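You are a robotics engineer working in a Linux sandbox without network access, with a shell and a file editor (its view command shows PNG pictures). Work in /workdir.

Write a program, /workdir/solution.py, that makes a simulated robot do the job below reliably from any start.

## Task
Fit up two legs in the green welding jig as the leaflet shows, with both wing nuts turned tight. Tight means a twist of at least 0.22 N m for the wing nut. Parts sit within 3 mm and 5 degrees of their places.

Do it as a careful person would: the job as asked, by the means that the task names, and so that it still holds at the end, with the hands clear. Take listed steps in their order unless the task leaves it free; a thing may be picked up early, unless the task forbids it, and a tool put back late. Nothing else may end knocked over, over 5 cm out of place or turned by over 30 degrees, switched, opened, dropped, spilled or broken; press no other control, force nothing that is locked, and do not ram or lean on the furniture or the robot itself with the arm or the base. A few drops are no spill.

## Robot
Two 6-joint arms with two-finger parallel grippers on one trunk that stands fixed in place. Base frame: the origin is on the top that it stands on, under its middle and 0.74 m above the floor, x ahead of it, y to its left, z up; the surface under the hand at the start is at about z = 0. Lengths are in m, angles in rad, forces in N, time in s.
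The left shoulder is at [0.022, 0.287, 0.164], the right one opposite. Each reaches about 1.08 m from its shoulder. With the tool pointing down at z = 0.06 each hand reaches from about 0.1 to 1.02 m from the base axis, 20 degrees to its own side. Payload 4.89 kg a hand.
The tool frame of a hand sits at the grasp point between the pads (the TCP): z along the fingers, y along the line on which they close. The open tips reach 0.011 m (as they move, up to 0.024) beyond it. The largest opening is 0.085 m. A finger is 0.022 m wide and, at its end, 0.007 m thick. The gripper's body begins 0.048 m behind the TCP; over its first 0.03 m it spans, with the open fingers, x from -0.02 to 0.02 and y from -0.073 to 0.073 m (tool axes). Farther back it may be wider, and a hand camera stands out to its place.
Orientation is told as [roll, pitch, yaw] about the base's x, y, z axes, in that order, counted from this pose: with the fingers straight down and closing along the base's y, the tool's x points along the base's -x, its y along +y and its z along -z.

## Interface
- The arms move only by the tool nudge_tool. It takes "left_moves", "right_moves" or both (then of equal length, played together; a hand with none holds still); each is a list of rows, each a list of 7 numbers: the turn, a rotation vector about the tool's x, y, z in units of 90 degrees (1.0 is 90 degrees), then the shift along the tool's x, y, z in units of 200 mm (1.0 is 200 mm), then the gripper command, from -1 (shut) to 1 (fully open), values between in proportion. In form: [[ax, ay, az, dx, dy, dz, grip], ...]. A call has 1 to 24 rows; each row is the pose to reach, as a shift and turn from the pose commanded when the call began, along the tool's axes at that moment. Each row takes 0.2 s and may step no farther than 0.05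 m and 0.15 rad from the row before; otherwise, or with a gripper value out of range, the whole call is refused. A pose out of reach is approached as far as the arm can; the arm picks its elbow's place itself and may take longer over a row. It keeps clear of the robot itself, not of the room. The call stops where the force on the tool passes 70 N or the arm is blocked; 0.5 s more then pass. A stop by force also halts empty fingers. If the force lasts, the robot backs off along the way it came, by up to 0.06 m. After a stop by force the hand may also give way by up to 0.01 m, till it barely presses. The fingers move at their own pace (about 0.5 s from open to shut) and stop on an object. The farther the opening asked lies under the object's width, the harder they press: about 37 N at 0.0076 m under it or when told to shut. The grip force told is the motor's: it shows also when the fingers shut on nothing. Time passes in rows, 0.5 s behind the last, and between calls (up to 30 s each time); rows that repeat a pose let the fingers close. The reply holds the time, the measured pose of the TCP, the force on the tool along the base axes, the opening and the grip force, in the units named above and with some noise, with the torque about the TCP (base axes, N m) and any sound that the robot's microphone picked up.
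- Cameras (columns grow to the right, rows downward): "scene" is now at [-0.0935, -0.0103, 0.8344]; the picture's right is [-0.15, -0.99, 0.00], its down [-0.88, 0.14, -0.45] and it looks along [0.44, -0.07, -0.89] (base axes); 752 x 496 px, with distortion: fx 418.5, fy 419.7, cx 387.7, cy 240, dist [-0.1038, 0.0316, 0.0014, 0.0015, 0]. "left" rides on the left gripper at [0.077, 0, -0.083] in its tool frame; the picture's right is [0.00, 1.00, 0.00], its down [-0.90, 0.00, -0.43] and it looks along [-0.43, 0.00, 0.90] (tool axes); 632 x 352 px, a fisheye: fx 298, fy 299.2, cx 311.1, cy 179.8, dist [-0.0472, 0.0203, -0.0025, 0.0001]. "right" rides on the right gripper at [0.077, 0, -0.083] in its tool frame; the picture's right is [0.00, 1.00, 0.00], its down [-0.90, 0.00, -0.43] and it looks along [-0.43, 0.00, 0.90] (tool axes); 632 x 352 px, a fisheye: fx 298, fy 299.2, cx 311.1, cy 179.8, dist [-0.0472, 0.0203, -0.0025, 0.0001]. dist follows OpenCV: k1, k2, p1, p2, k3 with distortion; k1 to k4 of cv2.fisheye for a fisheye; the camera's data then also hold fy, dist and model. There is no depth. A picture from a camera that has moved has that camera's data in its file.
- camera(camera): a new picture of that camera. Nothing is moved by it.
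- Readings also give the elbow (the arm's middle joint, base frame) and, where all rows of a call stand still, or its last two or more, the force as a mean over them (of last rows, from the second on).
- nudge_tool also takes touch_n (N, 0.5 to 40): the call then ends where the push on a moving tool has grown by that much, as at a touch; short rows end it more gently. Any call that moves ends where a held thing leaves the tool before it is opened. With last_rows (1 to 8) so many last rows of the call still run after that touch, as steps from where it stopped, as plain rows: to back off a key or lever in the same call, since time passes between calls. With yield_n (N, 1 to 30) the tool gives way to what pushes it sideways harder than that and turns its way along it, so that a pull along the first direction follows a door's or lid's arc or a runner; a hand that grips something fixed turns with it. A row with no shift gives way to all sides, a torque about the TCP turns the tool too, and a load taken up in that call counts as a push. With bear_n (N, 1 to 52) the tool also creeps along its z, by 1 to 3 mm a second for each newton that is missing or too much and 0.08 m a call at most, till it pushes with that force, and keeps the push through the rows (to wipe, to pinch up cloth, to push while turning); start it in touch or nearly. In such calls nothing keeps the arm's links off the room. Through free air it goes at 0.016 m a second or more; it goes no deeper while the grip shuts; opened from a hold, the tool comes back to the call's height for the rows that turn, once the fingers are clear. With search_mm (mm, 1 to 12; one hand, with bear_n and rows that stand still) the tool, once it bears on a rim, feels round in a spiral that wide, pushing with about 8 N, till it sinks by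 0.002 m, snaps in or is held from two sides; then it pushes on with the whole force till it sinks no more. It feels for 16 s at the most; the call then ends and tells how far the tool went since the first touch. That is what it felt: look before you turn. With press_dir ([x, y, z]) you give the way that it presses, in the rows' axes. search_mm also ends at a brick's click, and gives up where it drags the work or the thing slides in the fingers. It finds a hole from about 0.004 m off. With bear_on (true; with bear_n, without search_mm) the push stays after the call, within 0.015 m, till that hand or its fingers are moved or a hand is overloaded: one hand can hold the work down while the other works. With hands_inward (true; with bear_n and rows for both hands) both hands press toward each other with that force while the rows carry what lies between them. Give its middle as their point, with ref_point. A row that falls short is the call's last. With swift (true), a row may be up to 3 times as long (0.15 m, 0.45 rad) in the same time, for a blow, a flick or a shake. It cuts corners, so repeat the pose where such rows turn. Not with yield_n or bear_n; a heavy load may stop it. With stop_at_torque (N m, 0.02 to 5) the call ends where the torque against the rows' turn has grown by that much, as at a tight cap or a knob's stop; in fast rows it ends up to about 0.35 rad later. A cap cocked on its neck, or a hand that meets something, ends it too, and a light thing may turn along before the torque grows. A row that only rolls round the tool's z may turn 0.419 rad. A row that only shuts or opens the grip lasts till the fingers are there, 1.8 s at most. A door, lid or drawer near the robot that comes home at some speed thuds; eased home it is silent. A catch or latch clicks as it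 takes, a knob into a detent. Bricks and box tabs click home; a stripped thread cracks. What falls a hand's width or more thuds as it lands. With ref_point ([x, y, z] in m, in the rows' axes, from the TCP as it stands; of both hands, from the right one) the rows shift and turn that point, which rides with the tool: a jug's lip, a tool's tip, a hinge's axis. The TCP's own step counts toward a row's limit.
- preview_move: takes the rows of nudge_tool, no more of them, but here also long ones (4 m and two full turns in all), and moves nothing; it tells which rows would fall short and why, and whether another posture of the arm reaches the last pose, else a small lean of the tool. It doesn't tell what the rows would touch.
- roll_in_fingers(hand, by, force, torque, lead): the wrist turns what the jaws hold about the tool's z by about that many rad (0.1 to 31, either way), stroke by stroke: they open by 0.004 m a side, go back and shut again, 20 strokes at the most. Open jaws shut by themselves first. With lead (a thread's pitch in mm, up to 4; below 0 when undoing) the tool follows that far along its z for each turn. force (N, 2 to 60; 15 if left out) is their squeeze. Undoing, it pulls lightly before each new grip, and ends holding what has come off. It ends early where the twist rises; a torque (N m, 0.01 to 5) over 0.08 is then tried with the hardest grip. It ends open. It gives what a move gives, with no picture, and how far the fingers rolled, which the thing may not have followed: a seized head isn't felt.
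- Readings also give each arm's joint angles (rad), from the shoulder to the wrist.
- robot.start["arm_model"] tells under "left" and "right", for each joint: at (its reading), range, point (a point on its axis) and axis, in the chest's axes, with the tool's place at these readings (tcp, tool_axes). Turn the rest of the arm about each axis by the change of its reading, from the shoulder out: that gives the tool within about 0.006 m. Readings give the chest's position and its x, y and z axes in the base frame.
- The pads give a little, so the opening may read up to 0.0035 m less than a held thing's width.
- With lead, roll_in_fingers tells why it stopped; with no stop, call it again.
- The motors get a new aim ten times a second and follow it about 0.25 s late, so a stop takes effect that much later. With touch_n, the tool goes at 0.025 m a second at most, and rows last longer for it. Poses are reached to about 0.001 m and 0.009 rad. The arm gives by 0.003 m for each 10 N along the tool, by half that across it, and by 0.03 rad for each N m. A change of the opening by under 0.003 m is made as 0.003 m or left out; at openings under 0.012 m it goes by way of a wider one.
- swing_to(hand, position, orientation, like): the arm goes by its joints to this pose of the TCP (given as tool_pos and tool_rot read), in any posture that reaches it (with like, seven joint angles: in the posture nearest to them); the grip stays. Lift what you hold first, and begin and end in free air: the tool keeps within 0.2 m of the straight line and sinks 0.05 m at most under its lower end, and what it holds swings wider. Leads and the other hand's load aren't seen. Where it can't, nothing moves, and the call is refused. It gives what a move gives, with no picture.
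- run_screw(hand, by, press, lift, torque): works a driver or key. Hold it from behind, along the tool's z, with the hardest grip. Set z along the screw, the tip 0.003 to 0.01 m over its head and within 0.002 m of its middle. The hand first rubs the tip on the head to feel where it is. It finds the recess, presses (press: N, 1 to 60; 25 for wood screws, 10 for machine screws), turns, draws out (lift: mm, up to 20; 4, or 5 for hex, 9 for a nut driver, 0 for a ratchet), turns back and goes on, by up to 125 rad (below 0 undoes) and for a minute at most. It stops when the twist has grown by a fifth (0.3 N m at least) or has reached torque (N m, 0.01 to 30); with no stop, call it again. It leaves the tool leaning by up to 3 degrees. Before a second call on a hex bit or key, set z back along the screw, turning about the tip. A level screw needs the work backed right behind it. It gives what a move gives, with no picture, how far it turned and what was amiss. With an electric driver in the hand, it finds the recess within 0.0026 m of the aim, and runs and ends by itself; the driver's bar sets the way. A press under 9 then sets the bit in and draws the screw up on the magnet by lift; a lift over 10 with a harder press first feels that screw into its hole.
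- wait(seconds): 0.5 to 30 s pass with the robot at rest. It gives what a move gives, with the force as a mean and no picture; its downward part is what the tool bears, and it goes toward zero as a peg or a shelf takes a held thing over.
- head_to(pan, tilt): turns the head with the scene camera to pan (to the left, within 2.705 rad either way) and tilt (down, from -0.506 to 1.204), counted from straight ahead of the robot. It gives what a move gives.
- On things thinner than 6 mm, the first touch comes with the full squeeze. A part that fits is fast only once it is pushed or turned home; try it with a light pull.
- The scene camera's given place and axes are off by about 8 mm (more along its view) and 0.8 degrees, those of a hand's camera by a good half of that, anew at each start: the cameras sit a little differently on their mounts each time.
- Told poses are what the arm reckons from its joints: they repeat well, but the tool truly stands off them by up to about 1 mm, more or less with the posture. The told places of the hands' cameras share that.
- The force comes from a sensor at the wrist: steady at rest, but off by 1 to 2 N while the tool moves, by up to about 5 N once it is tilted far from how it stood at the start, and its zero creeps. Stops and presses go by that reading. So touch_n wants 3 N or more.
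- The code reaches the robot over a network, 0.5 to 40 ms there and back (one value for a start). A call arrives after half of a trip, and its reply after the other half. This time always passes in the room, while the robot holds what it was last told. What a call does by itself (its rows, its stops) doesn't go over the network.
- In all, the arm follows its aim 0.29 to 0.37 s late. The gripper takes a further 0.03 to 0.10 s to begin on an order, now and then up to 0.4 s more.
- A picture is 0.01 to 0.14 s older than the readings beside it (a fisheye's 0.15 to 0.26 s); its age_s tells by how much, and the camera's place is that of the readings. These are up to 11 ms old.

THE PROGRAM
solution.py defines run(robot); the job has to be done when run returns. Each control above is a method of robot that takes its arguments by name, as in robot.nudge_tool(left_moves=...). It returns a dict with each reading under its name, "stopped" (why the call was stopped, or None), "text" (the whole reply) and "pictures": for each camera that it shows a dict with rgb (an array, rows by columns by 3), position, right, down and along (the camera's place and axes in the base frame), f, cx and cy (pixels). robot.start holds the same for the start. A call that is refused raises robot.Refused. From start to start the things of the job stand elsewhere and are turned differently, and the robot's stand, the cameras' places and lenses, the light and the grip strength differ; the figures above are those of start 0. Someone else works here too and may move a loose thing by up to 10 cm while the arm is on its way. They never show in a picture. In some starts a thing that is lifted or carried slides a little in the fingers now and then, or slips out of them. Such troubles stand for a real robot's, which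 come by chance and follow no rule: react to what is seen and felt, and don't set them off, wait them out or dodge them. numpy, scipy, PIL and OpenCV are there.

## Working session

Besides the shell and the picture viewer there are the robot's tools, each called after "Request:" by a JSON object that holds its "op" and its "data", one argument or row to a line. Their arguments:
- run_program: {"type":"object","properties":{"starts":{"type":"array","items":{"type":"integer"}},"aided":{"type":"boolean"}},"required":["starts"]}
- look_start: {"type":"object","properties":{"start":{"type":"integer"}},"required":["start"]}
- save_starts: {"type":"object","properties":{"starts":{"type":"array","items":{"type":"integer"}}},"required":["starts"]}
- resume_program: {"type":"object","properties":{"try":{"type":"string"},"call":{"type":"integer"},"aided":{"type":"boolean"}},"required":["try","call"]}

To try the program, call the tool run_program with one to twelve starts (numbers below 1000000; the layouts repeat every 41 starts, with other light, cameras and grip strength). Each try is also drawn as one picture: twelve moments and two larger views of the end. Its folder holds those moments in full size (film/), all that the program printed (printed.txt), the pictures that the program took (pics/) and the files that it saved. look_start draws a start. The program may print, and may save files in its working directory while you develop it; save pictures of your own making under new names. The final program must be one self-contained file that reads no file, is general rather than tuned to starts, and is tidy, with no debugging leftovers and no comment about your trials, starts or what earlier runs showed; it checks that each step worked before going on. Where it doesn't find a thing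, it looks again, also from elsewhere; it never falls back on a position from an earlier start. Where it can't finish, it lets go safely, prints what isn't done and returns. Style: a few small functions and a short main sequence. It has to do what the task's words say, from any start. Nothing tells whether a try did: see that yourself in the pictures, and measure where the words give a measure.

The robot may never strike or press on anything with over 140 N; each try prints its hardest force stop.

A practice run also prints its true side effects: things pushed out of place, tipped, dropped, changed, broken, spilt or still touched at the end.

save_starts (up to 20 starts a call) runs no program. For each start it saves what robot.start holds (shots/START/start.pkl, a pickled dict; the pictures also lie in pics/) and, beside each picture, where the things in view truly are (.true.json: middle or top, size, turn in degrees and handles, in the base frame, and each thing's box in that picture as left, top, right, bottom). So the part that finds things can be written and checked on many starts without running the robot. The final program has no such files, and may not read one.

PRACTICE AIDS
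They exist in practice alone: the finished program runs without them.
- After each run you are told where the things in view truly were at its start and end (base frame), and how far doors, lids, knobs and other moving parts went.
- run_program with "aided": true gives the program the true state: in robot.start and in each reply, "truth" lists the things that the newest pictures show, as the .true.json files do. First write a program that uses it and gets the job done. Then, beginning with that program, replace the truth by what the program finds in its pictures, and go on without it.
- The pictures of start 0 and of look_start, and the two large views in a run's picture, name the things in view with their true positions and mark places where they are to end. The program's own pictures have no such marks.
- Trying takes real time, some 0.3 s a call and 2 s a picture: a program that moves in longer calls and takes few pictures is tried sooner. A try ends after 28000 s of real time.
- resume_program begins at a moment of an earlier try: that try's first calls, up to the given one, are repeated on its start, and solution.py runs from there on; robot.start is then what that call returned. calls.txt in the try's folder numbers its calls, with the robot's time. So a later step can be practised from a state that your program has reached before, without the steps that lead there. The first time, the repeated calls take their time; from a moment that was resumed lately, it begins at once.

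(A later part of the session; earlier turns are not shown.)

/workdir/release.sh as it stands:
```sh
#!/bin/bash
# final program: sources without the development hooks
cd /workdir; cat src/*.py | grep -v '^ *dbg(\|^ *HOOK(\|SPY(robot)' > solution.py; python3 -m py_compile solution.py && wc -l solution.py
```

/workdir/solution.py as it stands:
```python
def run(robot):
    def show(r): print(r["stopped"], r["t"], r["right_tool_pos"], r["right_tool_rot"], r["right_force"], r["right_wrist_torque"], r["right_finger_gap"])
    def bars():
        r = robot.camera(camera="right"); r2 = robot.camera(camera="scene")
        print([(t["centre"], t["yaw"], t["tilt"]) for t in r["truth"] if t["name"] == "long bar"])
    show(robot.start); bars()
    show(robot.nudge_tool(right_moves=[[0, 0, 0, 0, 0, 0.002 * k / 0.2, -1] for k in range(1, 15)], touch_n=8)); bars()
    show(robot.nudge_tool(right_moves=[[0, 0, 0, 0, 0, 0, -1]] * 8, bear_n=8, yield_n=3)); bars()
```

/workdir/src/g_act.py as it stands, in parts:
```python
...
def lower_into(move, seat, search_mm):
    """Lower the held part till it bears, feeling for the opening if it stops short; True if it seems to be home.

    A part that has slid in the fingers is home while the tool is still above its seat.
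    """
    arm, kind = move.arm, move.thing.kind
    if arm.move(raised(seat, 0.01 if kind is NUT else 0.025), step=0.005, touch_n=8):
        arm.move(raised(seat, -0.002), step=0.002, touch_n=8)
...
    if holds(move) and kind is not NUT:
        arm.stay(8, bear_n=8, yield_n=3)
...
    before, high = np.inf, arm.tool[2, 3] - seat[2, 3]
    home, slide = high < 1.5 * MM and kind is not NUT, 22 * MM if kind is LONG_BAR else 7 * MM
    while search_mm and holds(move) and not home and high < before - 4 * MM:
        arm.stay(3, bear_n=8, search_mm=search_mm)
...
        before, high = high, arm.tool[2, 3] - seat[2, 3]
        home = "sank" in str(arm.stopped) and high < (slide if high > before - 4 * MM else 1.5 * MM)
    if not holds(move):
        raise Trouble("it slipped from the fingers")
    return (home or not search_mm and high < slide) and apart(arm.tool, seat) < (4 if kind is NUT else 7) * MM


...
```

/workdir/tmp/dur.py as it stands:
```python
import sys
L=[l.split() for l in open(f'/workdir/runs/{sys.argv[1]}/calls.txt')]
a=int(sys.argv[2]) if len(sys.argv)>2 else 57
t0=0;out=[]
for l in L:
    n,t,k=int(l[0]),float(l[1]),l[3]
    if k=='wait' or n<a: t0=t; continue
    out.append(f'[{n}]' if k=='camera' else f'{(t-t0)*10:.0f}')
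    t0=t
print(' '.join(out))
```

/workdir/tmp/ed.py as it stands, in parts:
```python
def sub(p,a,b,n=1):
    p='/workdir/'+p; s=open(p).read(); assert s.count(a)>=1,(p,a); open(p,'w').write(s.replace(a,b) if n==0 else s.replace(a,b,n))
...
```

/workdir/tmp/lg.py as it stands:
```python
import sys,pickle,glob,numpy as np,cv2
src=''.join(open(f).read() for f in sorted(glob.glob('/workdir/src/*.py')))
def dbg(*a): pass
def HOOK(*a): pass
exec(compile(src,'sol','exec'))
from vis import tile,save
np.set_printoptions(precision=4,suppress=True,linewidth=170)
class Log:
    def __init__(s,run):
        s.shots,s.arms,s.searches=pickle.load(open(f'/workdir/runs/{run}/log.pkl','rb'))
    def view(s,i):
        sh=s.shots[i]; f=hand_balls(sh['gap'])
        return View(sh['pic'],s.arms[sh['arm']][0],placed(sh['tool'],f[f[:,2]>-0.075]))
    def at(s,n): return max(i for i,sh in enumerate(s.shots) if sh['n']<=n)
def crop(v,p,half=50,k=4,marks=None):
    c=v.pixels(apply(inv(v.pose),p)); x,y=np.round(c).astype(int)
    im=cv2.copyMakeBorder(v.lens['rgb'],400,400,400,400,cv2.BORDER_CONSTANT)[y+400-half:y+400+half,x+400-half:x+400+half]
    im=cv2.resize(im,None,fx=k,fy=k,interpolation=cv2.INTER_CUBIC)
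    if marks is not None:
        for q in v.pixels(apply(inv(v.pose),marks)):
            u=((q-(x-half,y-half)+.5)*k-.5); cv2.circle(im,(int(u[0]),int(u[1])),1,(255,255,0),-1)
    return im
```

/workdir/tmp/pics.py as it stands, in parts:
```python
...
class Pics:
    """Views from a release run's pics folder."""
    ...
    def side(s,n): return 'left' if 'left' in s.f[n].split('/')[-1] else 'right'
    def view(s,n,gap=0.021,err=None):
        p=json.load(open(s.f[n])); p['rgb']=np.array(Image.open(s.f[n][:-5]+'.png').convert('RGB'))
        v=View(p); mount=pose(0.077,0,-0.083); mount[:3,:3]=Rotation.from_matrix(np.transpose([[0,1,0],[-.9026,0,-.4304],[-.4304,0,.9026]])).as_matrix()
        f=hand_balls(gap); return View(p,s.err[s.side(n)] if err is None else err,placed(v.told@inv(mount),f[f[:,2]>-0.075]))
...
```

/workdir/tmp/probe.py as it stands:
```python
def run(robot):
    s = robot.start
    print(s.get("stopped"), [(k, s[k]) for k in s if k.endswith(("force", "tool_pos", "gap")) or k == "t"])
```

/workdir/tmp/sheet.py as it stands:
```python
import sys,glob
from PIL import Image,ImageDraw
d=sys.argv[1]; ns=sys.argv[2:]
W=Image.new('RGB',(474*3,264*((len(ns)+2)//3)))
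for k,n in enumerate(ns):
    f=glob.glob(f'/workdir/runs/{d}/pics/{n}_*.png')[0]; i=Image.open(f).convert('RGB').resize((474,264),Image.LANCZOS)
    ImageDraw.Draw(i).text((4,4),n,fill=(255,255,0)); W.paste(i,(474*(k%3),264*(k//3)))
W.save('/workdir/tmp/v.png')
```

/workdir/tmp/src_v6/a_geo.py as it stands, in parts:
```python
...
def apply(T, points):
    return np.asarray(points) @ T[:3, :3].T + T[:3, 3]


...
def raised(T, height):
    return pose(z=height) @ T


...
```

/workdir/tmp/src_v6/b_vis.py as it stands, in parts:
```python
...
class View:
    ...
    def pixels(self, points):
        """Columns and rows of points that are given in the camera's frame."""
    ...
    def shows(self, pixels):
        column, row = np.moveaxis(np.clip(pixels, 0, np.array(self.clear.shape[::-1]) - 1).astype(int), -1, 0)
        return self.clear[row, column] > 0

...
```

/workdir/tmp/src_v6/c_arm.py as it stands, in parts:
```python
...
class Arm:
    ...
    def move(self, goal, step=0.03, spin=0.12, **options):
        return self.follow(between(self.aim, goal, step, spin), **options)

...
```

Request:
{"op": "resume_program", "data": {
  "try": "052_start4108",
  "call": 582,
  "aided": true
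}}

```text
start 4108: the program ran to its end; ended at 1300 s after 8 calls; force stops 0; side effects: fu post1 is still touched; picture: runs/059_start4108/film.png
truly, at the start (base frame, m): fixing plate middle [0.392, 0.359, 0.02], turned -73.0 degrees; short bar middle [0.288, 0.385, 0.008], turned -106.0 degrees; short bar middle [0.369, 0.205, 0.008], turned -80.0 degrees; long bar middle [0.493, -0.202, 0.065], turned -98.0 degrees; clamp bridge middle [0.171, -0.251, 0.01], turned -71.0 degrees; fixing plate middle [0.419, 0.273, 0.02], turned -73.0 degrees; short bar middle [0.235, 0.245, 0.008], turned -81.0 degrees; short bar middle [0.17, 0.145, 0.008], turned -119.0 degrees; long bar middle [0.485, -0.261, 0.065], turned -98.0 degrees; clamp bridge middle [0.47, -0.032, 0.01], turned -139.0 degrees; wing nut middle [0.367, -0.284, 0.009], turned 67.0 degrees; wing nut middle [0.491, -0.38, 0.009], turned 158.0 degrees; post block middle [0.489, -0.231, 0.014], turned -98.0 degrees; leaflet middle [0.657, 0.077, 0.133], turned -88.0 degrees; plate stand middle [0.406, 0.316, 0.012], turned -73.0 degrees
truly, at the end (base frame, m): fixing plate middle [0.343, 0.078, 0.026], turned -89.0 degrees; short bar middle [0.33, -0.04, 0.032], turned 90.0 degrees; short bar middle [0.38, 0.089, 0.032], turned -180.0 degrees; long bar middle [0.493, -0.202, 0.065], turned -98.0 degrees; clamp bridge middle [0.342, -0.076, 0.038], turned -45.0 degrees; fixing plate middle [0.343, -0.077, 0.026], turned -1.0 degrees; short bar middle [0.38, -0.09, 0.032], turned 0.0 degrees; short bar middle [0.331, 0.04, 0.032], turned 90.0 degrees; long bar middle [0.38, 0.041, 0.084], turned 90.0 degrees; clamp bridge middle [0.343, 0.078, 0.038], turned -135.0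 degrees; wing nut middle [0.343, 0.077, 0.06], turned -173.0 degrees; wing nut middle [0.343, -0.077, 0.06], turned 53.0 degrees; leaflet middle [0.657, 0.077, 0.133], turned -88.0 degrees; plate stand middle [0.406, 0.316, 0.012], turned -73.0 degrees; post block middle [0.489, -0.231, 0.014], turned -98.0 degrees
None 1295.8 [0.3789, 0.0393, 0.1607] [0.0, 0.009, -1.569] [1.0, -0.3, -2.7] [0.03, 0.08, 0.03] 0.0161
[([0.493, -0.202, 0.065], -98.0, 0), ([0.379, 0.041, 0.09], 90.0, 0)]
stopped in row 6 (right hand): the force on the tool changed by as much as was asked; the commanded pose now lies on the row's line, as far along as the tool got 1297.6 [0.3795, 0.0395, 0.1548] [0.0, 0.009, -1.569] [1.1, -0.5, -1.9] [-0.04, 0.09, 0.02] 0.0161
[([0.493, -0.202, 0.065], -98.0, 0), ([0.379, 0.04, 0.084], 90.0, 0)]
None 1299.9 [0.3798, 0.0399, 0.1548] [-0.002, 0.005, -1.569] [0.4, -1.7, 4.6] [-0.04, 0.22, 0.02] 0.0161
[([0.493, -0.202, 0.065], -98.0, 0), ([0.38, 0.041, 0.084], 90.0, 0)]
```

```bash
cd /workdir; ./release.sh; grep -n "dbg" src/g_act.py | sed -n 1,20p | cut -c1-170; python3 - <<'E'
import glob,re
n=0
for f in sorted(glob.glob('/workdir/runs/0[234]*/dev.txt')):
    kind='';seq=[]
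    for l in open(f):
        if l.startswith('MOVE'):
            if seq: 
                n+=1
                if max(float(s[1:]) for s in seq if s[0] in 'ts')>139.5: print(f.split('/')[-2],*seq)
            seq=[]; kind=l
        elif 'long bar' in kind and l.startswith('#') and ('bear_n' in l):
            z=float(re.search(r'\[([^\]]*)\]',l).group(1).split(',')[2])*1e3
            seq.append(('s' if 'search' in l else 't')+f'{z:.0f}')
        elif 'long bar' in kind and l.startswith('TRUTH') and seq: seq.append('z'+l.split('[')[1].split(']')[0].split()[2])
    if seq:
        n+=1
        if max(float(s[1:]) for s in seq if s[0] in 'ts')>139.5: print(f.split('/')[-2],*seq)
print(n)
E
```

```text
1237 solution.py
29:    dbg('MEASURE', thing.kind.name, round(score, 2), round(support, 2), (vector(inv(was) @ T) * 1000).round(1))
123:    dbg('SET', (vector(inv(goal) @ arm.tool) * 1000).round(1))
133:    dbg('PUSH', arm.name, thing.top, (poses[-1] - poses[0])[:2, 3], poses[0][:3, 2])
152:    dbg('LOWER', (vector(inv(seat) @ arm.tool) * 1000).round(1))
155:        dbg('BEAR', (vector(inv(seat) @ arm.tool) * 1000).round(1))
160:        dbg('FEEL', (vector(inv(seat) @ arm.tool) * 1000).round(1), str(arm.stopped)[28:90])
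173:        dbg('TURN', stroke, round((arm.tool[2, 3] - seat[2, 3]) * 1000, 1), arm.torque, arm.gap, arm.stopped and 'stop')
179:                dbg('CREEP', arm.torque, arm.gap)
272:    dbg('MOVE', move.thing.kind.name, move.arm.name, move.thing.kind.grips.index(move.grip), round(move.cost, 2), vector(move.thing.pose)[:3], move.result and vector(
285:            dbg('TROUBLE', kind.name, trouble)
020_start0 t143 z0.
020_start0 t143 z0.
020_start10 t142 z0.
020_start10 t143 z0.
020_start11 t145 s144 t144 z0.
020_start11 t143 z0.
020_start8 t142 z0.
020_start8 t172 s144 z0.
021_start2 t143 z0.
021_start2 t142 z0.
021_start6 t142 z0.
021_start6 t142 z0.
022_start1 t149 s142 t142 z0.
022_start1 t142 z0.
022_start13 t143 z0.
022_start6 t143 z0.
022_start6 t143 z0.
023_start19 t142 z0.
023_start19 t142 z0.
023_start20 t143 z0.
023_start20 t143 z0.
023_start21 t149 s143 z-0.
023_start21 t144 z-0.
023_start22 t142 z0.
023_start22 t143 z0.
023_start24 t143 z0.
023_start24 t142 z0.
023_start25 t142 z0.
023_start25 t142 z0.
023_start26 t142 z0.
023_start26 t142 z0.
024_start28 t142 z0.
024_start28 t144 z0.
024_start29 t143 z0.
024_start29 t143 z0.
024_start30 t173 s149 z4.
024_start30 t144 z0.
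024_start32 t160 s159 t161 s159
024_start32 t143 z0.
024_start32 t144 s144 t144 z0.
033_start48 t161 s159 t159 s158 t158
040_start46 t176 s174 t174 s172 t171
040_start46 t153 s151 t151 s148 t148 z0.
101
```

```bash
cd /workdir/tmp; python3 - <<'E'
from ed import sub
sub('src/g_act.py',"""    if arm.move(raised(seat, 0.01 if kind is NUT else 0.025), step=0.005, touch_n=8):
        arm.move(raised(seat, -0.002), step=0.002, touch_n=8)
""","""    near, step, touch = (0.01, 0.001, 4) if kind is NUT else (0.025, 0.002, 8)
    if arm.move(raised(seat, near), step=0.005, touch_n=8):
        arm.move(raised(seat, -0.002), step=step, touch_n=touch)
""")
sub('src/g_act.py',"22 * MM if kind is LONG_BAR","26 * MM if kind is LONG_BAR")
E
cd ..; ./release.sh; python3 tmp/dur.py 052_start4115 110 | cut -c1-900;  ls runs/052_start4115/pics | grep png | sed -n 26,96p | sed 's/.png//g; s/_left/L/g; s/_right/R/g' | tr '\n' ' '
```

```text
1238 solution.py
[110] 15 [113] 57 [116] 19 [119] 12 22 13 13 23 31 [127] 37 [130] 47 35 [134] 19 [137] 32 [140] 56 [143] 19 [146] 12 22 13 19 33 15 34 23 19 23 17 [159] 17 [162] 60 51 [166] 51 49 15 [171] 12 22 13 19 45 15 35 22 169 19 15 35 22 169 19 15 37 22 19 21 15 [194] 15 [197] 46 [200] 17 [203] 11 23 13 19 21 12 21 23 [213] 37 [216] 49 47 [220] 31 [223] 31 [226] 219 [229] 35 [232] 19 [235] 50 34 [239] 31 [242] 59 30 [246] 15 [249] 12 22 13 19 45 45 17 14 36 23 168 19 13 37 22 66 13 19 15 [270] 17 [273] 79 [276] 51 49 15 [281] 12 22 13 19 47 10 17 21 13 21 31 [294] 19 [297] 11 23 13 19 13 19 25 [306] 38 [309] 48 35 [313] 19 [316] 31 [319] 122 [322] 31 [325] 11 23 13 19 55 48 11 17 23 15 21 27 [339] 14 [342] 11 23 13 19 32 15 35 23 21 23 15 [355] 16 [358] 54 11 [362] 15 [365] 11 23 12 19 43 13 35 22 15 23 15 [378] 15 [381] 108 9 55 [386] 56 43 [390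] 11 23 13 19 55 55 22 11 17 24 12 19 57 25 [406] 2
116L 119L 134L 137L 140L 144L 152L 156L 160L 163L 167L 170L 173L 188L 191L 195L 201L 227L 230L 234L 237L 247L 251L 255L 258L 261L 265L 268L 271L 275L 278L 283L 286L 309L 312L 315L 320L 334L 337L 347L 350L 354L 357L 360L 364L 367L 381L 384L 398L 401L 405L 408L 422L 425L 430R 435R 451R 455R 476R 479R 483R 486R 500R 503R 519R 522R 601R 604R 609R 612R 625R 
```

```bash
cd /workdir; python3 tmp/sheet.py 052_start4115 237 247 251 258 265 271 278 283 286
```

```text
(no output)
```

View /workdir/tmp/v.png

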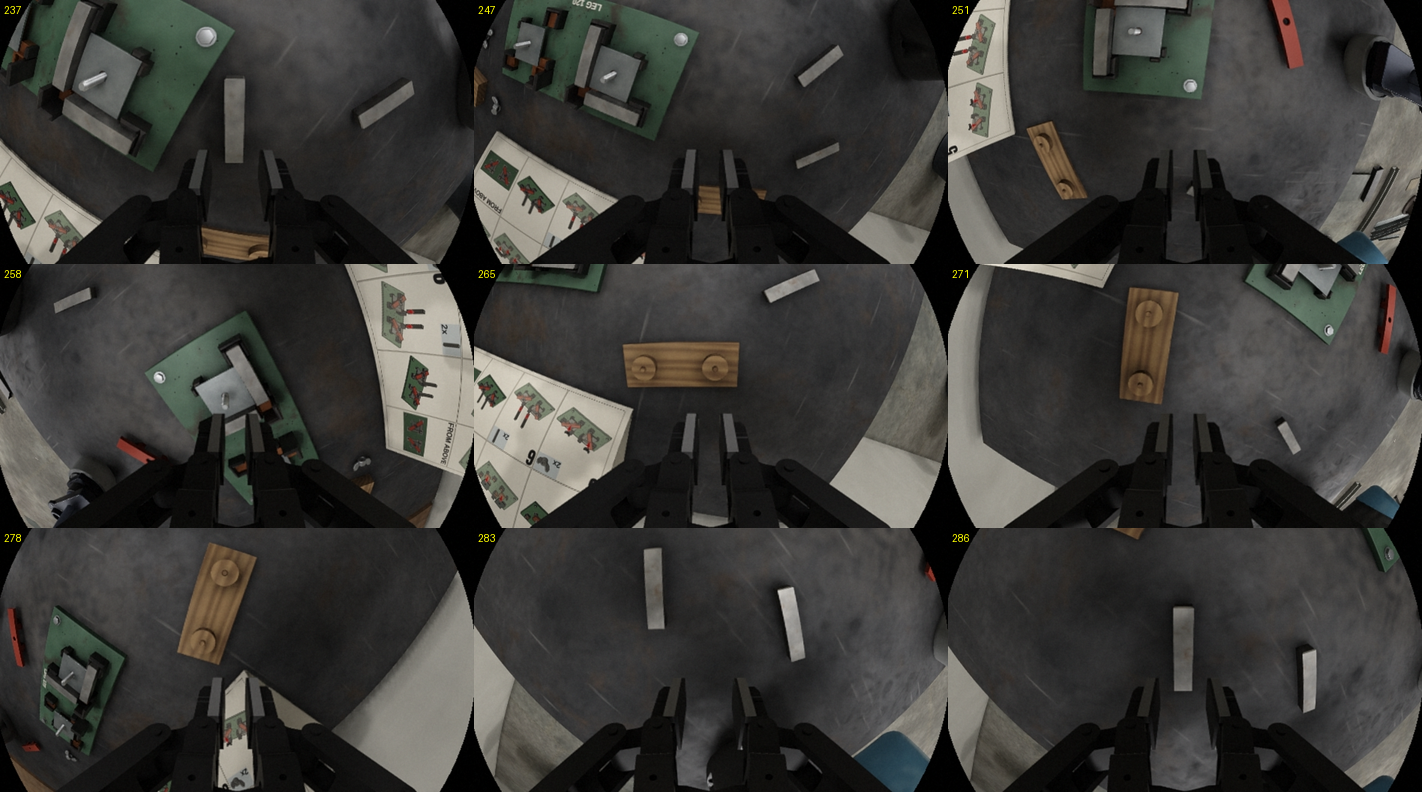

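```bash
cd /workdir/tmp; cat > top.py <<'E'
# the jig as seen from above in a try's last pictures, rectified at the short bars' height: top.py RUN...
from pics import *
rows=[]
for run in sys.argv[1:]:
    P=Pics(run); out=[]
    ns=sorted(P.f)[-12:]; J=P.jig['left']
    def cover(n):
        v=P.view(n); g=np.array([[x,y,.04] for x in np.linspace(-.05,.05,5) for y in np.linspace(-.13,.13,9)]); p=apply(inv(v.pose),apply(J,g))
        return v.shows(v.pixels(p)).mean()/norm(p,axis=1).mean()**.5
    for n in sorted(ns,key=cover)[-2:]:
        v=P.view(n); x,y=np.meshgrid(np.arange(.07,-.07,-.0005),np.arange(.15,-.15,-.0005),indexing='ij')
        px=v.pixels(apply(inv(v.pose)@P.jig[P.side(n)],np.stack([x,y,0*x+.04],-1))).astype(np.float32)
        im=cv2.remap(v.lens['rgb'],px,None,cv2.INTER_CUBIC); cv2.putText(im,f'{run} {n}',(4,14),0,.5,(255,255,0)); out.append(im)
    rows.append(np.hstack(out))
cv2.imwrite('v.png',np.vstack(rows)[...,::-1])
E
python3 top.py 052_start4101 052_start4115
```

```text
(no output)
```

View /workdir/tmp/v.png

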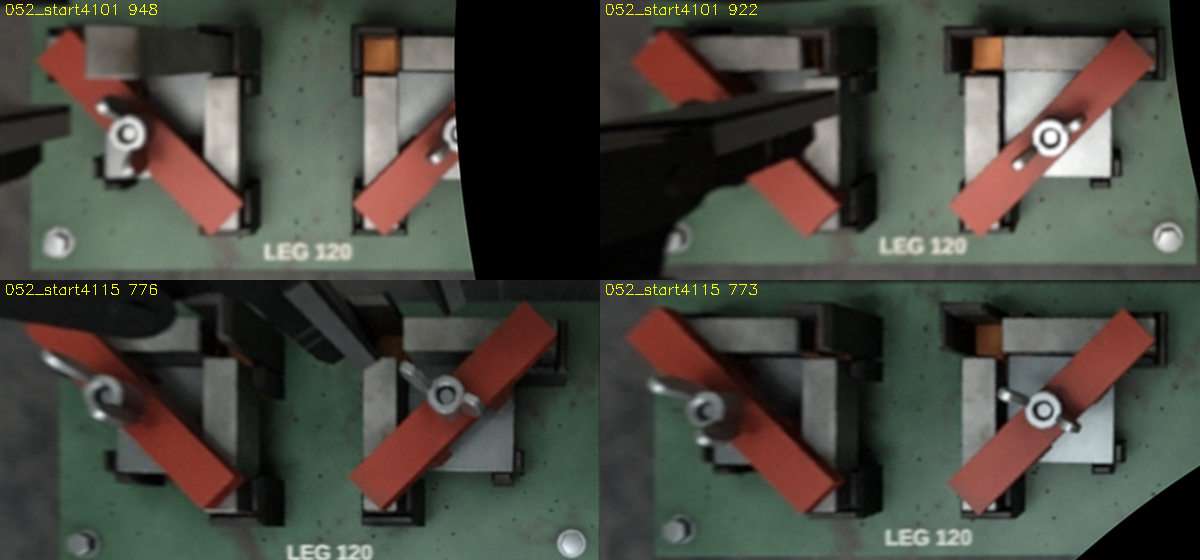

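```bash
cd /workdir; ./release.sh; python3 tmp/lint.py | head -3; cp solution.py tmp/release_v8.py
```

```text
1238 solution.py
big plan_push 24
no docstring: ['run', '__init__', '__init__', 'read', '__init__']
```

Request:
{"op": "run_program", "data": {
  "starts": [8202,8205,8213,8220,8227,8234],
  "aided": false
}}

```text
start 8202: the program ran to its end; ended at 1569 s after 694 calls; force stops 0; side effects: none; picture: runs/060_start8202/film.png
truly, at the start (base frame, m): fixing plate middle [0.379, 0.406, 0.02], turned -70.0 degrees; short bar middle [0.268, 0.429, 0.008], turned -99.0 degrees; short bar middle [0.192, 0.355, 0.008], turned -91.0 degrees; long bar middle [0.439, -0.2, 0.065], turned -84.0 degrees; clamp bridge middle [0.097, 0.022, 0.01], turned -93.0 degrees; fixing plate middle [0.41, 0.322, 0.02], turned -70.0 degrees; short bar middle [0.202, 0.208, 0.008], turned -115.0 degrees; short bar middle [0.249, 0.28, 0.008], turned -94.0 degrees; long bar middle [0.445, -0.259, 0.065], turned -84.0 degrees; clamp bridge middle [0.399, -0.386, 0.01], turned -55.0 degrees; wing nut middle [0.198, -0.147, 0.009], turned 2.0 degrees; wing nut middle [0.248, -0.247, 0.009], turned 85.0 degrees; leaflet middle [0.622, 0.089, 0.133], turned -86.0 degrees; post block middle [0.442, -0.23, 0.014], turned -84.0 degrees; plate stand middle [0.394, 0.364, 0.012], turned -70.0 degrees
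truly, at the end (base frame, m): fixing plate middle [0.343, 0.127, 0.026], turned -90.0 degrees; short bar middle [0.33, 0.09, 0.032], turned -90.0 degrees; short bar middle [0.38, -0.039, 0.032], turned -180.0 degrees; long bar middle [0.38, 0.01, 0.084], turned 180.0 degrees; clamp bridge middle [0.344, -0.028, 0.038], turned -45.0 degrees; fixing plate middle [0.343, -0.028, 0.026], turned -91.0 degrees; short bar middle [0.38, 0.14, 0.032], turned -180.0 degrees; short bar middle [0.33, 0.01, 0.032], turned -90.0 degrees; long bar middle [0.38, 0.09, 0.084], turned 90.0 degrees; clamp bridge middle [0.343, 0.127, 0.038], turned -135.0 degrees; wing nut middle [0.343, -0.027, 0.06], turned 128.0 degrees; wing nut middle [0.343, 0.127, 0.06], turned 85.0 degrees; plate stand middle [0.394, 0.364, 0.012], turned -70.0 degrees; post block middle [0.442, -0.23, 0.014], turned -84.0 degrees
Trouble with a short bar: it slipped from the fingers.
Trouble with a short bar: it slipped from the fingers.

start 8205: the program ran to its end; ended at 1651 s after 718 calls; force stops 1, the hardest at 70 N; side effects: none; picture: runs/060_start8205/film.png
truly, at the start (base frame, m): fixing plate middle [0.321, 0.266, 0.02], turned -75.0 degrees; short bar middle [0.121, 0.178, 0.008], turned -69.0 degrees; short bar middle [0.223, 0.215, 0.008], turned -93.0 degrees; long bar middle [0.424, -0.246, 0.065], turned -107.0 degrees; clamp bridge middle [0.144, -0.178, 0.01], turned -161.0 degrees; fixing plate middle [0.344, 0.179, 0.02], turned -75.0 degrees; short bar middle [0.134, 0.057, 0.008], turned -104.0 degrees; short bar middle [0.148, -0.027, 0.008], turned -108.0 degrees; long bar middle [0.407, -0.303, 0.065], turned -107.0 degrees; clamp bridge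 middle [0.221, -0.413, 0.01], turned 99.0 degrees; wing nut middle [0.155, -0.244, 0.009], turned 141.0 degrees; wing nut middle [0.17, -0.305, 0.009], turned -139.0 degrees; leaflet middle [0.578, -0.142, 0.133], turned -89.0 degrees; plate stand middle [0.333, 0.222, 0.012], turned -75.0 degrees; post block middle [0.416, -0.275, 0.014], turned -107.0 degrees
truly, at the end (base frame, m): fixing plate middle [0.293, -0.023, 0.026], turned -180.0 degrees; short bar middle [0.33, -0.189, 0.032], turned 0.0 degrees; short bar middle [0.33, -0.011, 0.032], turned -180.0 degrees; long bar middle [0.33, -0.14, 0.084], turned 90.0 degrees; clamp bridge middle [0.293, -0.023, 0.038], turned -135.0 degrees; fixing plate middle [0.293, -0.178, 0.026], turned -91.0 degrees; short bar middle [0.281, -0.06, 0.032], turned 90.0 degrees; short bar middle [0.281, -0.141, 0.032], turned 90.0 degrees; long bar middle [0.33, -0.06, 0.084], turned -90.0 degrees; clamp bridge middle [0.294, -0.177, 0.038], turned -45.0 degrees; wing nut middle [0.293, -0.177, 0.06], turned 92.0 degrees; wing nut middle [0.293, -0.023, 0.06], turned -66.0 degrees; post block middle [0.416, -0.275, 0.014], turned -107.0 degrees; plate stand middle [0.346, 0.226, 0.012], turned -78.0 degrees
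Trouble with a fixing plate: stopped in row 10 (left hand): the held thing left the tool; the commanded pose is now the measured one.
Trouble with a short bar: stopped in row 12 (left hand): the held thing left the tool; the commanded pose is now the measured one.
Trouble with a wing nut: the fingers met something on the way down.
Trouble with a wing nut: the fingers did not close on it.

start 8213: the program ran to its end; ended at 1696 s after 767 calls; force stops 0; side effects: none; picture: runs/060_start8213/film.png
truly, at the start (base frame, m): fixing plate middle [0.371, 0.363, 0.02], turned -92.0 degrees; short bar middle [0.331, 0.452, 0.008], turned -85.0 degrees; short bar middle [0.168, 0.309, 0.008], turned -67.0 degrees; long bar middle [0.424, -0.218, 0.065], turned -89.0 degrees; clamp bridge middle [0.183, -0.01, 0.01], turned -123.0 degrees; fixing plate middle [0.368, 0.273, 0.02], turned -92.0 degrees; short bar middle [0.159, 0.224, 0.008], turned -63.0 degrees; short bar middle [0.164, 0.15, 0.008], turned -74.0 degrees; long bar middle [0.426, -0.278, 0.065], turned -89.0 degrees; clamp bridge middle [0.281, -0.349, 0.01], turned -99.0 degrees; wing nut middle [0.113, -0.248, 0.009], turned 7.0 degrees; wing nut middle [0.544, -0.189, 0.009], turned 135.0 degrees; leaflet middle [0.552, 0.069, 0.133], turned -93.0 degrees; post block middle [0.425, -0.248, 0.014], turned -89.0 degrees; plate stand middle [0.369, 0.318, 0.012], turned -92.0 degrees
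truly, at the end (base frame, m): fixing plate middle [0.343, 0.127, 0.026], turned -90.0 degrees; short bar middle [0.38, 0.139, 0.032], turned 0.0 degrees; short bar middle [0.38, -0.039, 0.032], turned -51.0 degrees; long bar middle [0.38, 0.01, 0.084], turned 0.0 degrees; clamp bridge middle [0.343, 0.128, 0.038], turned 45.0 degrees; fixing plate middle [0.343, -0.026, 0.026], turned -90.0 degrees; short bar middle [0.33, 0.01, 0.032], turned -90.0 degrees; short bar middle [0.33, 0.09, 0.032], turned 90.0 degrees; long bar middle [0.38, 0.09, 0.084], turned 90.0 degrees; clamp bridge middle [0.343, -0.028, 0.038], turned 135.0 degrees; wing nut middle [0.343, 0.127, 0.06], turned 101.0 degrees; wing nut middle [0.343, -0.027, 0.06], turned 96.0 degrees; plate stand middle [0.369, 0.318, 0.012], turned -92.0 degrees; post block middle [0.425, -0.247, 0.014], turned -89.0 degrees
Trouble with a short bar: the fingers met something on the way down.
Trouble with a short bar: it is not where it was.
Trouble with a short bar: it slipped from the fingers.
Trouble with a wing nut: stopped in row 21 (right hand): the held thing left the tool; the commanded pose is now the measured one.
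Trouble with a wing nut: no way to take it was found.
Trouble with a wing nut: stopped in row 15 (right hand): the held thing left the tool; the commanded pose is now the measured one.

start 8220: the program ran to its end; ended at 1335 s after 605 calls; force stops 0; side effects: none; picture: runs/060_start8220/film.png
truly, at the start (base frame, m): fixing plate middle [0.4, 0.321, 0.02], turned -86.0 degrees; short bar middle [0.22, 0.385, 0.008], turned -73.0 degrees; short bar middle [0.263, 0.304, 0.008], turned -85.0 degrees; long bar middle [0.297, -0.266, 0.065], turned -59.0 degrees; clamp bridge middle [0.181, 0.078, 0.01], turned -72.0 degrees; fixing plate middle [0.405, 0.232, 0.02], turned -86.0 degrees; short bar middle [0.282, 0.254, 0.008], turned -90.0 degrees; short bar middle [0.217, 0.212, 0.008], turned -86.0 degrees; long bar middle [0.329, -0.318, 0.065], turned -59.0 degrees; clamp bridge middle [0.176, -0.232, 0.01], turned -20.0 degrees; wing nut middle [0.104, -0.075, 0.009], turned 99.0 degrees; wing nut middle [0.487, -0.177, 0.009], turned 76.0 degrees; leaflet middle [0.566, 0.137, 0.133], turned -91.0 degrees; plate stand middle [0.402, 0.276, 0.012], turned -86.0 degrees; post block middle [0.313, -0.292, 0.014], turned -59.0 degrees
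truly, at the end (base frame, m): fixing plate middle [0.344, 0.077, 0.026], turned -90.0 degrees; short bar middle [0.38, -0.09, 0.032], turned 0.0 degrees; short bar middle [0.331, 0.04, 0.032], turned 90.0 degrees; long bar middle [0.38, 0.04, 0.084], turned -90.0 degrees; clamp bridge middle [0.343, 0.076, 0.038], turned -135.0 degrees; fixing plate middle [0.343, -0.078, 0.026], turned 90.0 degrees; short bar middle [0.38, 0.089, 0.032], turned 0.0 degrees; short bar middle [0.331, -0.04, 0.032], turned 90.0 degrees; long bar middle [0.38, -0.04, 0.084], turned 180.0 degrees; clamp bridge middle [0.342, -0.077, 0.038], turned 135.0 degrees; wing nut middle [0.343, 0.077, 0.06], turned -171.0 degrees; wing nut middle [0.343, -0.077, 0.06], turned -172.0 degrees; post block middle [0.313, -0.292, 0.014], turned -59.0 degrees; plate stand middle [0.402, 0.276, 0.012], turned -86.0 degrees
Trouble with a wing nut: it cannot be looked at.

start 8227: the program ran to its end; ended at 1529 s after 690 calls; force stops 0; side effects: none; picture: runs/060_start8227/film.png
truly, at the start (base frame, m): fixing plate middle [0.325, 0.193, 0.02], turned -72.0 degrees; short bar middle [0.047, 0.141, 0.008], turned -76.0 degrees; short bar middle [0.049, 0.195, 0.008], turned -109.0 degrees; long bar middle [0.371, -0.24, 0.065], turned -84.0 degrees; clamp bridge middle [0.287, -0.478, 0.01], turned 78.0 degrees; fixing plate middle [0.353, 0.108, 0.02], turned -72.0 degrees; short bar middle [0.152, 0.143, 0.008], turned -84.0 degrees; short bar middle [0.093, 0.042, 0.008], turned -95.0 degrees; long bar middle [0.377, -0.3, 0.065], turned -84.0 degrees; clamp bridge middle [0.215, -0.338, 0.01], turned 143.0 degrees; wing nut middle [0.219, -0.522, 0.009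], turned 49.0 degrees; wing nut middle [0.356, -0.408, 0.009], turned 65.0 degrees; leaflet middle [0.531, 0.001, 0.133], turned -92.0 degrees; post block middle [0.374, -0.27, 0.014], turned -84.0 degrees; plate stand middle [0.339, 0.15, 0.012], turned -72.0 degrees
truly, at the end (base frame, m): fixing plate middle [0.243, -0.023, 0.026], turned -180.0 degrees; short bar middle [0.231, -0.14, 0.032], turned 90.0 degrees; short bar middle [0.28, -0.011, 0.032], turned -180.0 degrees; long bar middle [0.28, -0.14, 0.084], turned 180.0 degrees; clamp bridge middle [0.242, -0.023, 0.038], turned 44.0 degrees; fixing plate middle [0.243, -0.176, 0.026], turned 90.0 degrees; short bar middle [0.231, -0.06, 0.032], turned 90.0 degrees; short bar middle [0.28, -0.19, 0.032], turned 0.0 degrees; long bar middle [0.28, -0.06, 0.084], turned 90.0 degrees; clamp bridge middle [0.242, -0.177, 0.038], turned -45.0 degrees; wing nut middle [0.243, -0.023, 0.06], turned -50.0 degrees; wing nut middle [0.243, -0.177, 0.06], turned 99.0 degrees; post block middle [0.374, -0.27, 0.014], turned -85.0 degrees
Trouble with a wing nut: stopped in row 8 (right hand): the held thing left the tool; the commanded pose is now the measured one.

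start 8234: the program ran to its end; ended at 1337 s after 619 calls; force stops 0; side effects: none; picture: runs/060_start8234/film.png
truly, at the start (base frame, m): fixing plate middle [0.379, 0.239, 0.02], turned -78.0 degrees; short bar middle [0.28, 0.327, 0.008], turned -90.0 degrees; short bar middle [0.052, 0.212, 0.008], turned -102.0 degrees; long bar middle [0.26, -0.275, 0.065], turned -107.0 degrees; clamp bridge middle [0.058, -0.148, 0.01], turned -105.0 degrees; fixing plate middle [0.397, 0.15, 0.02], turned -78.0 degrees; short bar middle [0.032, 0.11, 0.008], turned -126.0 degrees; short bar middle [0.245, 0.187, 0.008], turned -57.0 degrees; long bar middle [0.243, -0.332, 0.065], turned -107.0 degrees; clamp bridge middle [0.256, -0.446, 0.01], turned 159.0 degrees; wing nut middle [0.396, -0.303, 0.009], turned 25.0 degrees; wing nut middle [0.389, -0.159, 0.009], turned -63.0 degrees; leaflet middle [0.566, -0.01, 0.133], turned -90.0 degrees; post block middle [0.252, -0.304, 0.014], turned -107.0 degrees; plate stand middle [0.388, 0.195, 0.012], turned -78.0 degrees
truly, at the end (base frame, m): fixing plate middle [0.243, 0.027, 0.026], turned -180.0 degrees; short bar middle [0.28, 0.039, 0.032], turned -180.0 degrees; short bar middle [0.28, -0.139, 0.032], turned 0.0 degrees; long bar middle [0.28, -0.01, 0.084], turned 0.0 degrees; clamp bridge middle [0.243, -0.128, 0.038], turned -45.0 degrees; fixing plate middle [0.244, -0.127, 0.026], turned -180.0 degrees; short bar middle [0.231, -0.09, 0.032], turned -90.0 degrees; short bar middle [0.231, -0.01, 0.032], turned 90.0 degrees; long bar middle [0.28, -0.09, 0.084], turned 0.0 degrees; clamp bridge middle [0.242, 0.026, 0.038], turned 45.0 degrees; wing nut middle [0.243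, 0.027, 0.06], turned -19.0 degrees; wing nut middle [0.243, -0.127, 0.06], turned 2.0 degrees; post block middle [0.251, -0.303, 0.014], turned -106.0 degrees
```

```bash
cd /workdir; cmp solution.py tmp/release_v8.py; python3 tmp/dur.py 060_start8205 | cut -c1-2600; ls runs/060_start8205/pics | grep png | sed -n 22,44p | sed 's/.png//g; s/_left/L/g; s/_right/R/g' | tr '\n' ' '; cd tmp; python3 top.py 060_start8213
```

```text
[57] 343 47 [61] 16 [64] 11 23 20 18 43 15 34 23 46 13 22 18 [78] 17 [81] 50 45 [85] 15 [88] 11 23 20 18 27 13 18 16 [98] 36 [101] 50 46 [105] 31 [108] 32 [111] 54 59 9 [116] 15 [119] 12 22 19 9 12 19 31 15 36 23 14 21 15 [134] 15 [137] 59 9 [141] 15 [144] 11 23 13 19 55 29 15 34 23 21 21 17 [158] 17 [161] 261 21 53 29 [167] 29 [170] 11 23 13 19 27 13 23 50 [180] 38 [183] 48 34 [187] 20 [190] 32 [193] 147 [196] 29 [199] 12 22 13 19 23 11 17 15 13 19 56 19 [213] 17 [216] 12 23 12 19 47 43 15 32 23 19 21 15 [230] 15 [233] 202 55 [237] 35 [240] 11 23 13 19 47 11 14 24 13 23 30 [253] 18 [256] 12 22 13 19 57 29 15 35 22 169 19 15 35 23 53 12 21 17 [276] 17 [279] 136 50 [283] 21 [286] 11 23 19 19 35 11 15 23 13 23 43 [299] 15 [302] 11 23 13 18 48 14 35 23 21 21 16 [315] 15 [318] 148 41 55 [323] 20 [326] 12 23 12 19 56 29 10 17 24 13 23 18 [340] 17 [343] 11 23 13 19 55 21 13 35 22 15 21 16 [357] 15 [360] 76 [363] 55 15 [367] 12 22 13 22 57 55 17 11 16 20 13 22 57 11 [383] 17 [386] 12 23 13 18 44 12 39 23 15 23 19 [399] 19 [402] 308 27 [406] 53 45 [410] 12 21 20 346 39 [417] 56 49 [421] 12 23 12 19 55 55 27 11 17 23 13 19 94 9 [437] 35 [440] 11 23 19 19 55 15 11 16 24 12 19 64 [454] 17 [457] 12 22 13 19 51 17 9 34 63 55 12 45 17 15 55 12 45 17 17 55 15 44 17 15 56 13 45 16 13 55 15 45 16 15 55 15 45 16 15 55 13 45 17 12 55 13 45 17 15 54 13 45 17 15 54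 13 45 17 15 55 12 45 17 15 55 13 44 17 15 20 13 13 13 21 15 [534] 15 [537] 155 [540] 29 [543] 12 23 8 10 21 30 [551] 22 [554] 32 [557] 19 [560] 52 49 [564] 262 31 [568] 55 39 [572] 12 23 19 19 55 51 11 15 22 13 21 57 19 [587] 15 [590] 12 23 13 19 51 47 9 31 48 56 17 45 16 13 55 13 45 17 12 56 13 45 17 12 55 13 45 17 15 54 13 45 17 15 55 12 45 17 15 55 15 44 17 15 55 15 45 16 15 55 13 45 16 15 55 15 45 16 15 55 13 45 17 12 55 13 45 17 12 17 13 13 13 21 15 [667] 15 [670] 39 [673] 17 [676] 11 23 13 18 34 14 35 23 17 23 17 [689] 17 [692] 29 [695] 17 [698] 12 23 12 19 55 19 15 35 23 17 22 18 [712] 17 [715] 14 55 22
076L 080L 097L 100L 105L 108L 120L 123L 128L 131L 135L 141R 144R 161R 164R 168R 172R 187R 191R 198L 201L 212L 216L 
```

View /workdir/tmp/v.png

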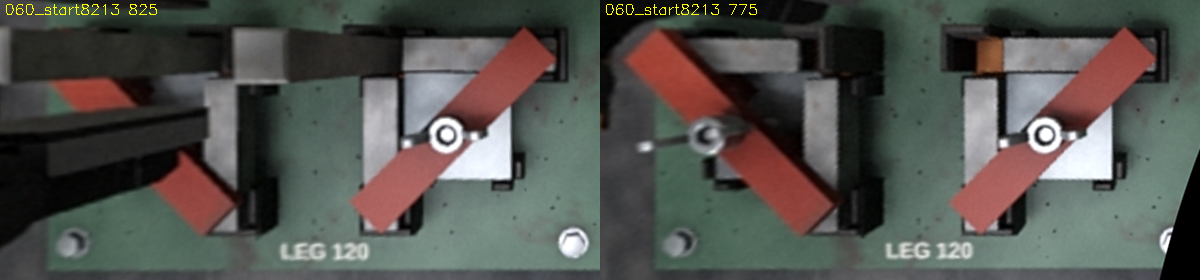

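```bash
cd /workdir; ls runs/060_start8205/pics | grep png | tail -n 34 | sed 's/.png//g; s/_left/L/g; s/_right/R/g' | tr '\n' ' '; python3 tmp/sheet.py 060_start8205 080 105 108 120 135 144
```

```text
432R 445R 448R 453R 457R 465R 469R 486R 489R 503R 506R 587R 590R 593R 596R 604R 607R 610R 613R 618R 622R 626R 642R 645R 724R 728R 731R 734R 747R 750R 753R 756R 770R 773R 
```

View /workdir/tmp/v.png

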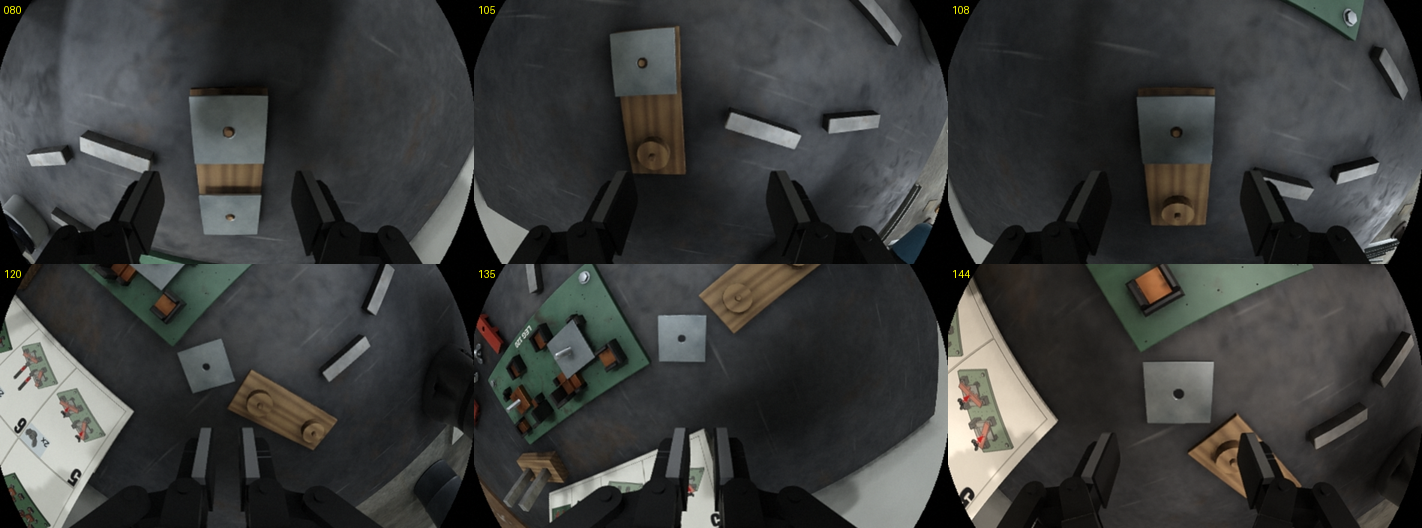

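```bash
cd /workdir; python3 tmp/sheet.py 060_start8205 453 457 469 593 596 604; cp tmp/probe.py solution.py; cat >> solution.py <<'E'
    def show(r): print(r["stopped"], r["t"], r["right_tool_pos"], r["right_tool_rot"], r["right_force"], r["right_wrist_torque"], r["right_finger_gap"])
    show(s)
    print([(t["centre"], t["yaw"], t["tilt"]) for t in robot.camera(camera="right")["truth"] if t["name"] == "wing nut"])
    show(robot.nudge_tool(right_moves=[[0, 0, 0, 0, 0, 0, -1]] * 2))
    print([(t["centre"], t["yaw"], t["tilt"]) for t in robot.camera(camera="right")["truth"] if t["name"] == "wing nut"])
E
```

```text
(no output)
```

View /workdir/tmp/v.png

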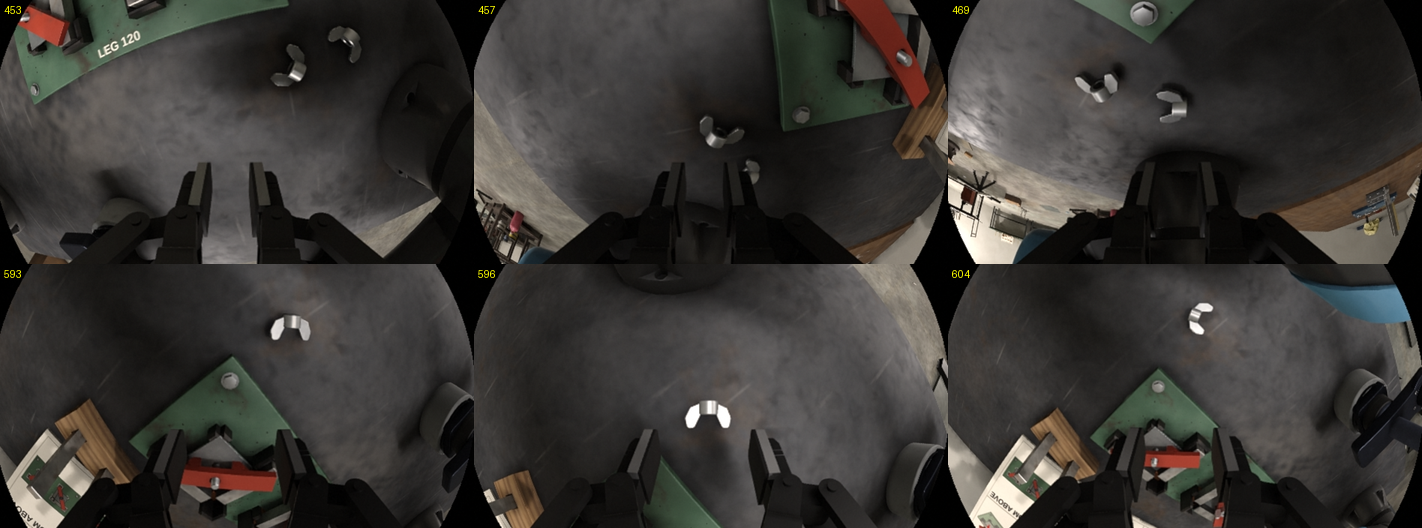

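Request:
{"op": "resume_program", "data": {
  "try": "060_start8205",
  "call": 545,
  "aided": true
}}

```text
start 8205: the program ran to its end; ended at 1253 s after 3 calls; force stops 0; side effects: none; picture: runs/061_start8205/film.png
truly, at the start (base frame, m): fixing plate middle [0.321, 0.266, 0.02], turned -75.0 degrees; short bar middle [0.121, 0.178, 0.008], turned -69.0 degrees; short bar middle [0.223, 0.215, 0.008], turned -93.0 degrees; long bar middle [0.424, -0.246, 0.065], turned -107.0 degrees; clamp bridge middle [0.144, -0.178, 0.01], turned -161.0 degrees; fixing plate middle [0.344, 0.179, 0.02], turned -75.0 degrees; short bar middle [0.134, 0.057, 0.008], turned -104.0 degrees; short bar middle [0.148, -0.027, 0.008], turned -108.0 degrees; long bar middle [0.407, -0.303, 0.065], turned -107.0 degrees; clamp bridge middle [0.221, -0.413, 0.01], turned 99.0 degrees; wing nut middle [0.155, -0.244, 0.009], turned 141.0 degrees; wing nut middle [0.17, -0.305, 0.009], turned -139.0 degrees; leaflet middle [0.578, -0.142, 0.133], turned -89.0 degrees; plate stand middle [0.333, 0.222, 0.012], turned -75.0 degrees; post block middle [0.416, -0.275, 0.014], turned -107.0 degrees
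truly, at the end (base frame, m): fixing plate middle [0.293, -0.023, 0.026], turned -180.0 degrees; short bar middle [0.33, -0.189, 0.032], turned 0.0 degrees; short bar middle [0.33, -0.011, 0.032], turned -180.0 degrees; long bar middle [0.424, -0.246, 0.065], turned -107.0 degrees; clamp bridge middle [0.293, -0.023, 0.038], turned -135.0 degrees; fixing plate middle [0.293, -0.178, 0.026], turned -91.0 degrees; short bar middle [0.281, -0.06, 0.032], turned 90.0 degrees; short bar middle [0.281, -0.141, 0.032], turned 90.0 degrees; long bar middle [0.407, -0.303, 0.065], turned -107.0 degrees; clamp bridge middle [0.294, -0.177, 0.038], turned -45.0 degrees; wing nut middle [0.122, -0.238, 0.008], turned 67.0 degrees; wing nut middle [0.293, -0.023, 0.06], turned -66.0 degrees; post block middle [0.416, -0.275, 0.014], turned -107.0 degrees; leaflet middle [0.578, -0.142, 0.133], turned -89.0 degrees; plate stand middle [0.346, 0.226, 0.012], turned -78.0 degrees
None [('t', 1251.2), ('left_tool_pos', [0.4193, 0.4691, 0.3705]), ('left_force', [-0.4, 0.1, 0.0]), ('left_finger_gap', 0.0211), ('left_grasp_force', 0.0), ('right_tool_pos', [0.1591, -0.2372, 0.0316]), ('right_force', [-0.3, 0.4, -0.1]), ('right_finger_gap', 0.0518), ('right_grasp_force', 0.0)]
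None 1251.2 [0.1591, -0.2372, 0.0316] [-0.002, 0.525, 0.888] [-0.3, 0.4, -0.1] [-0.1, -0.06, 0.08] 0.0518
[([0.153, -0.243, 0.008], 141.0, 90)]
None 1252.9 [0.1591, -0.2372, 0.0318] [0.003, 0.517, 0.89] [0.2, 0.2, -0.6] [-0.12, 0.01, 0.02] 0.0
[([0.122, -0.238, 0.008], 67.0, 90)]
```

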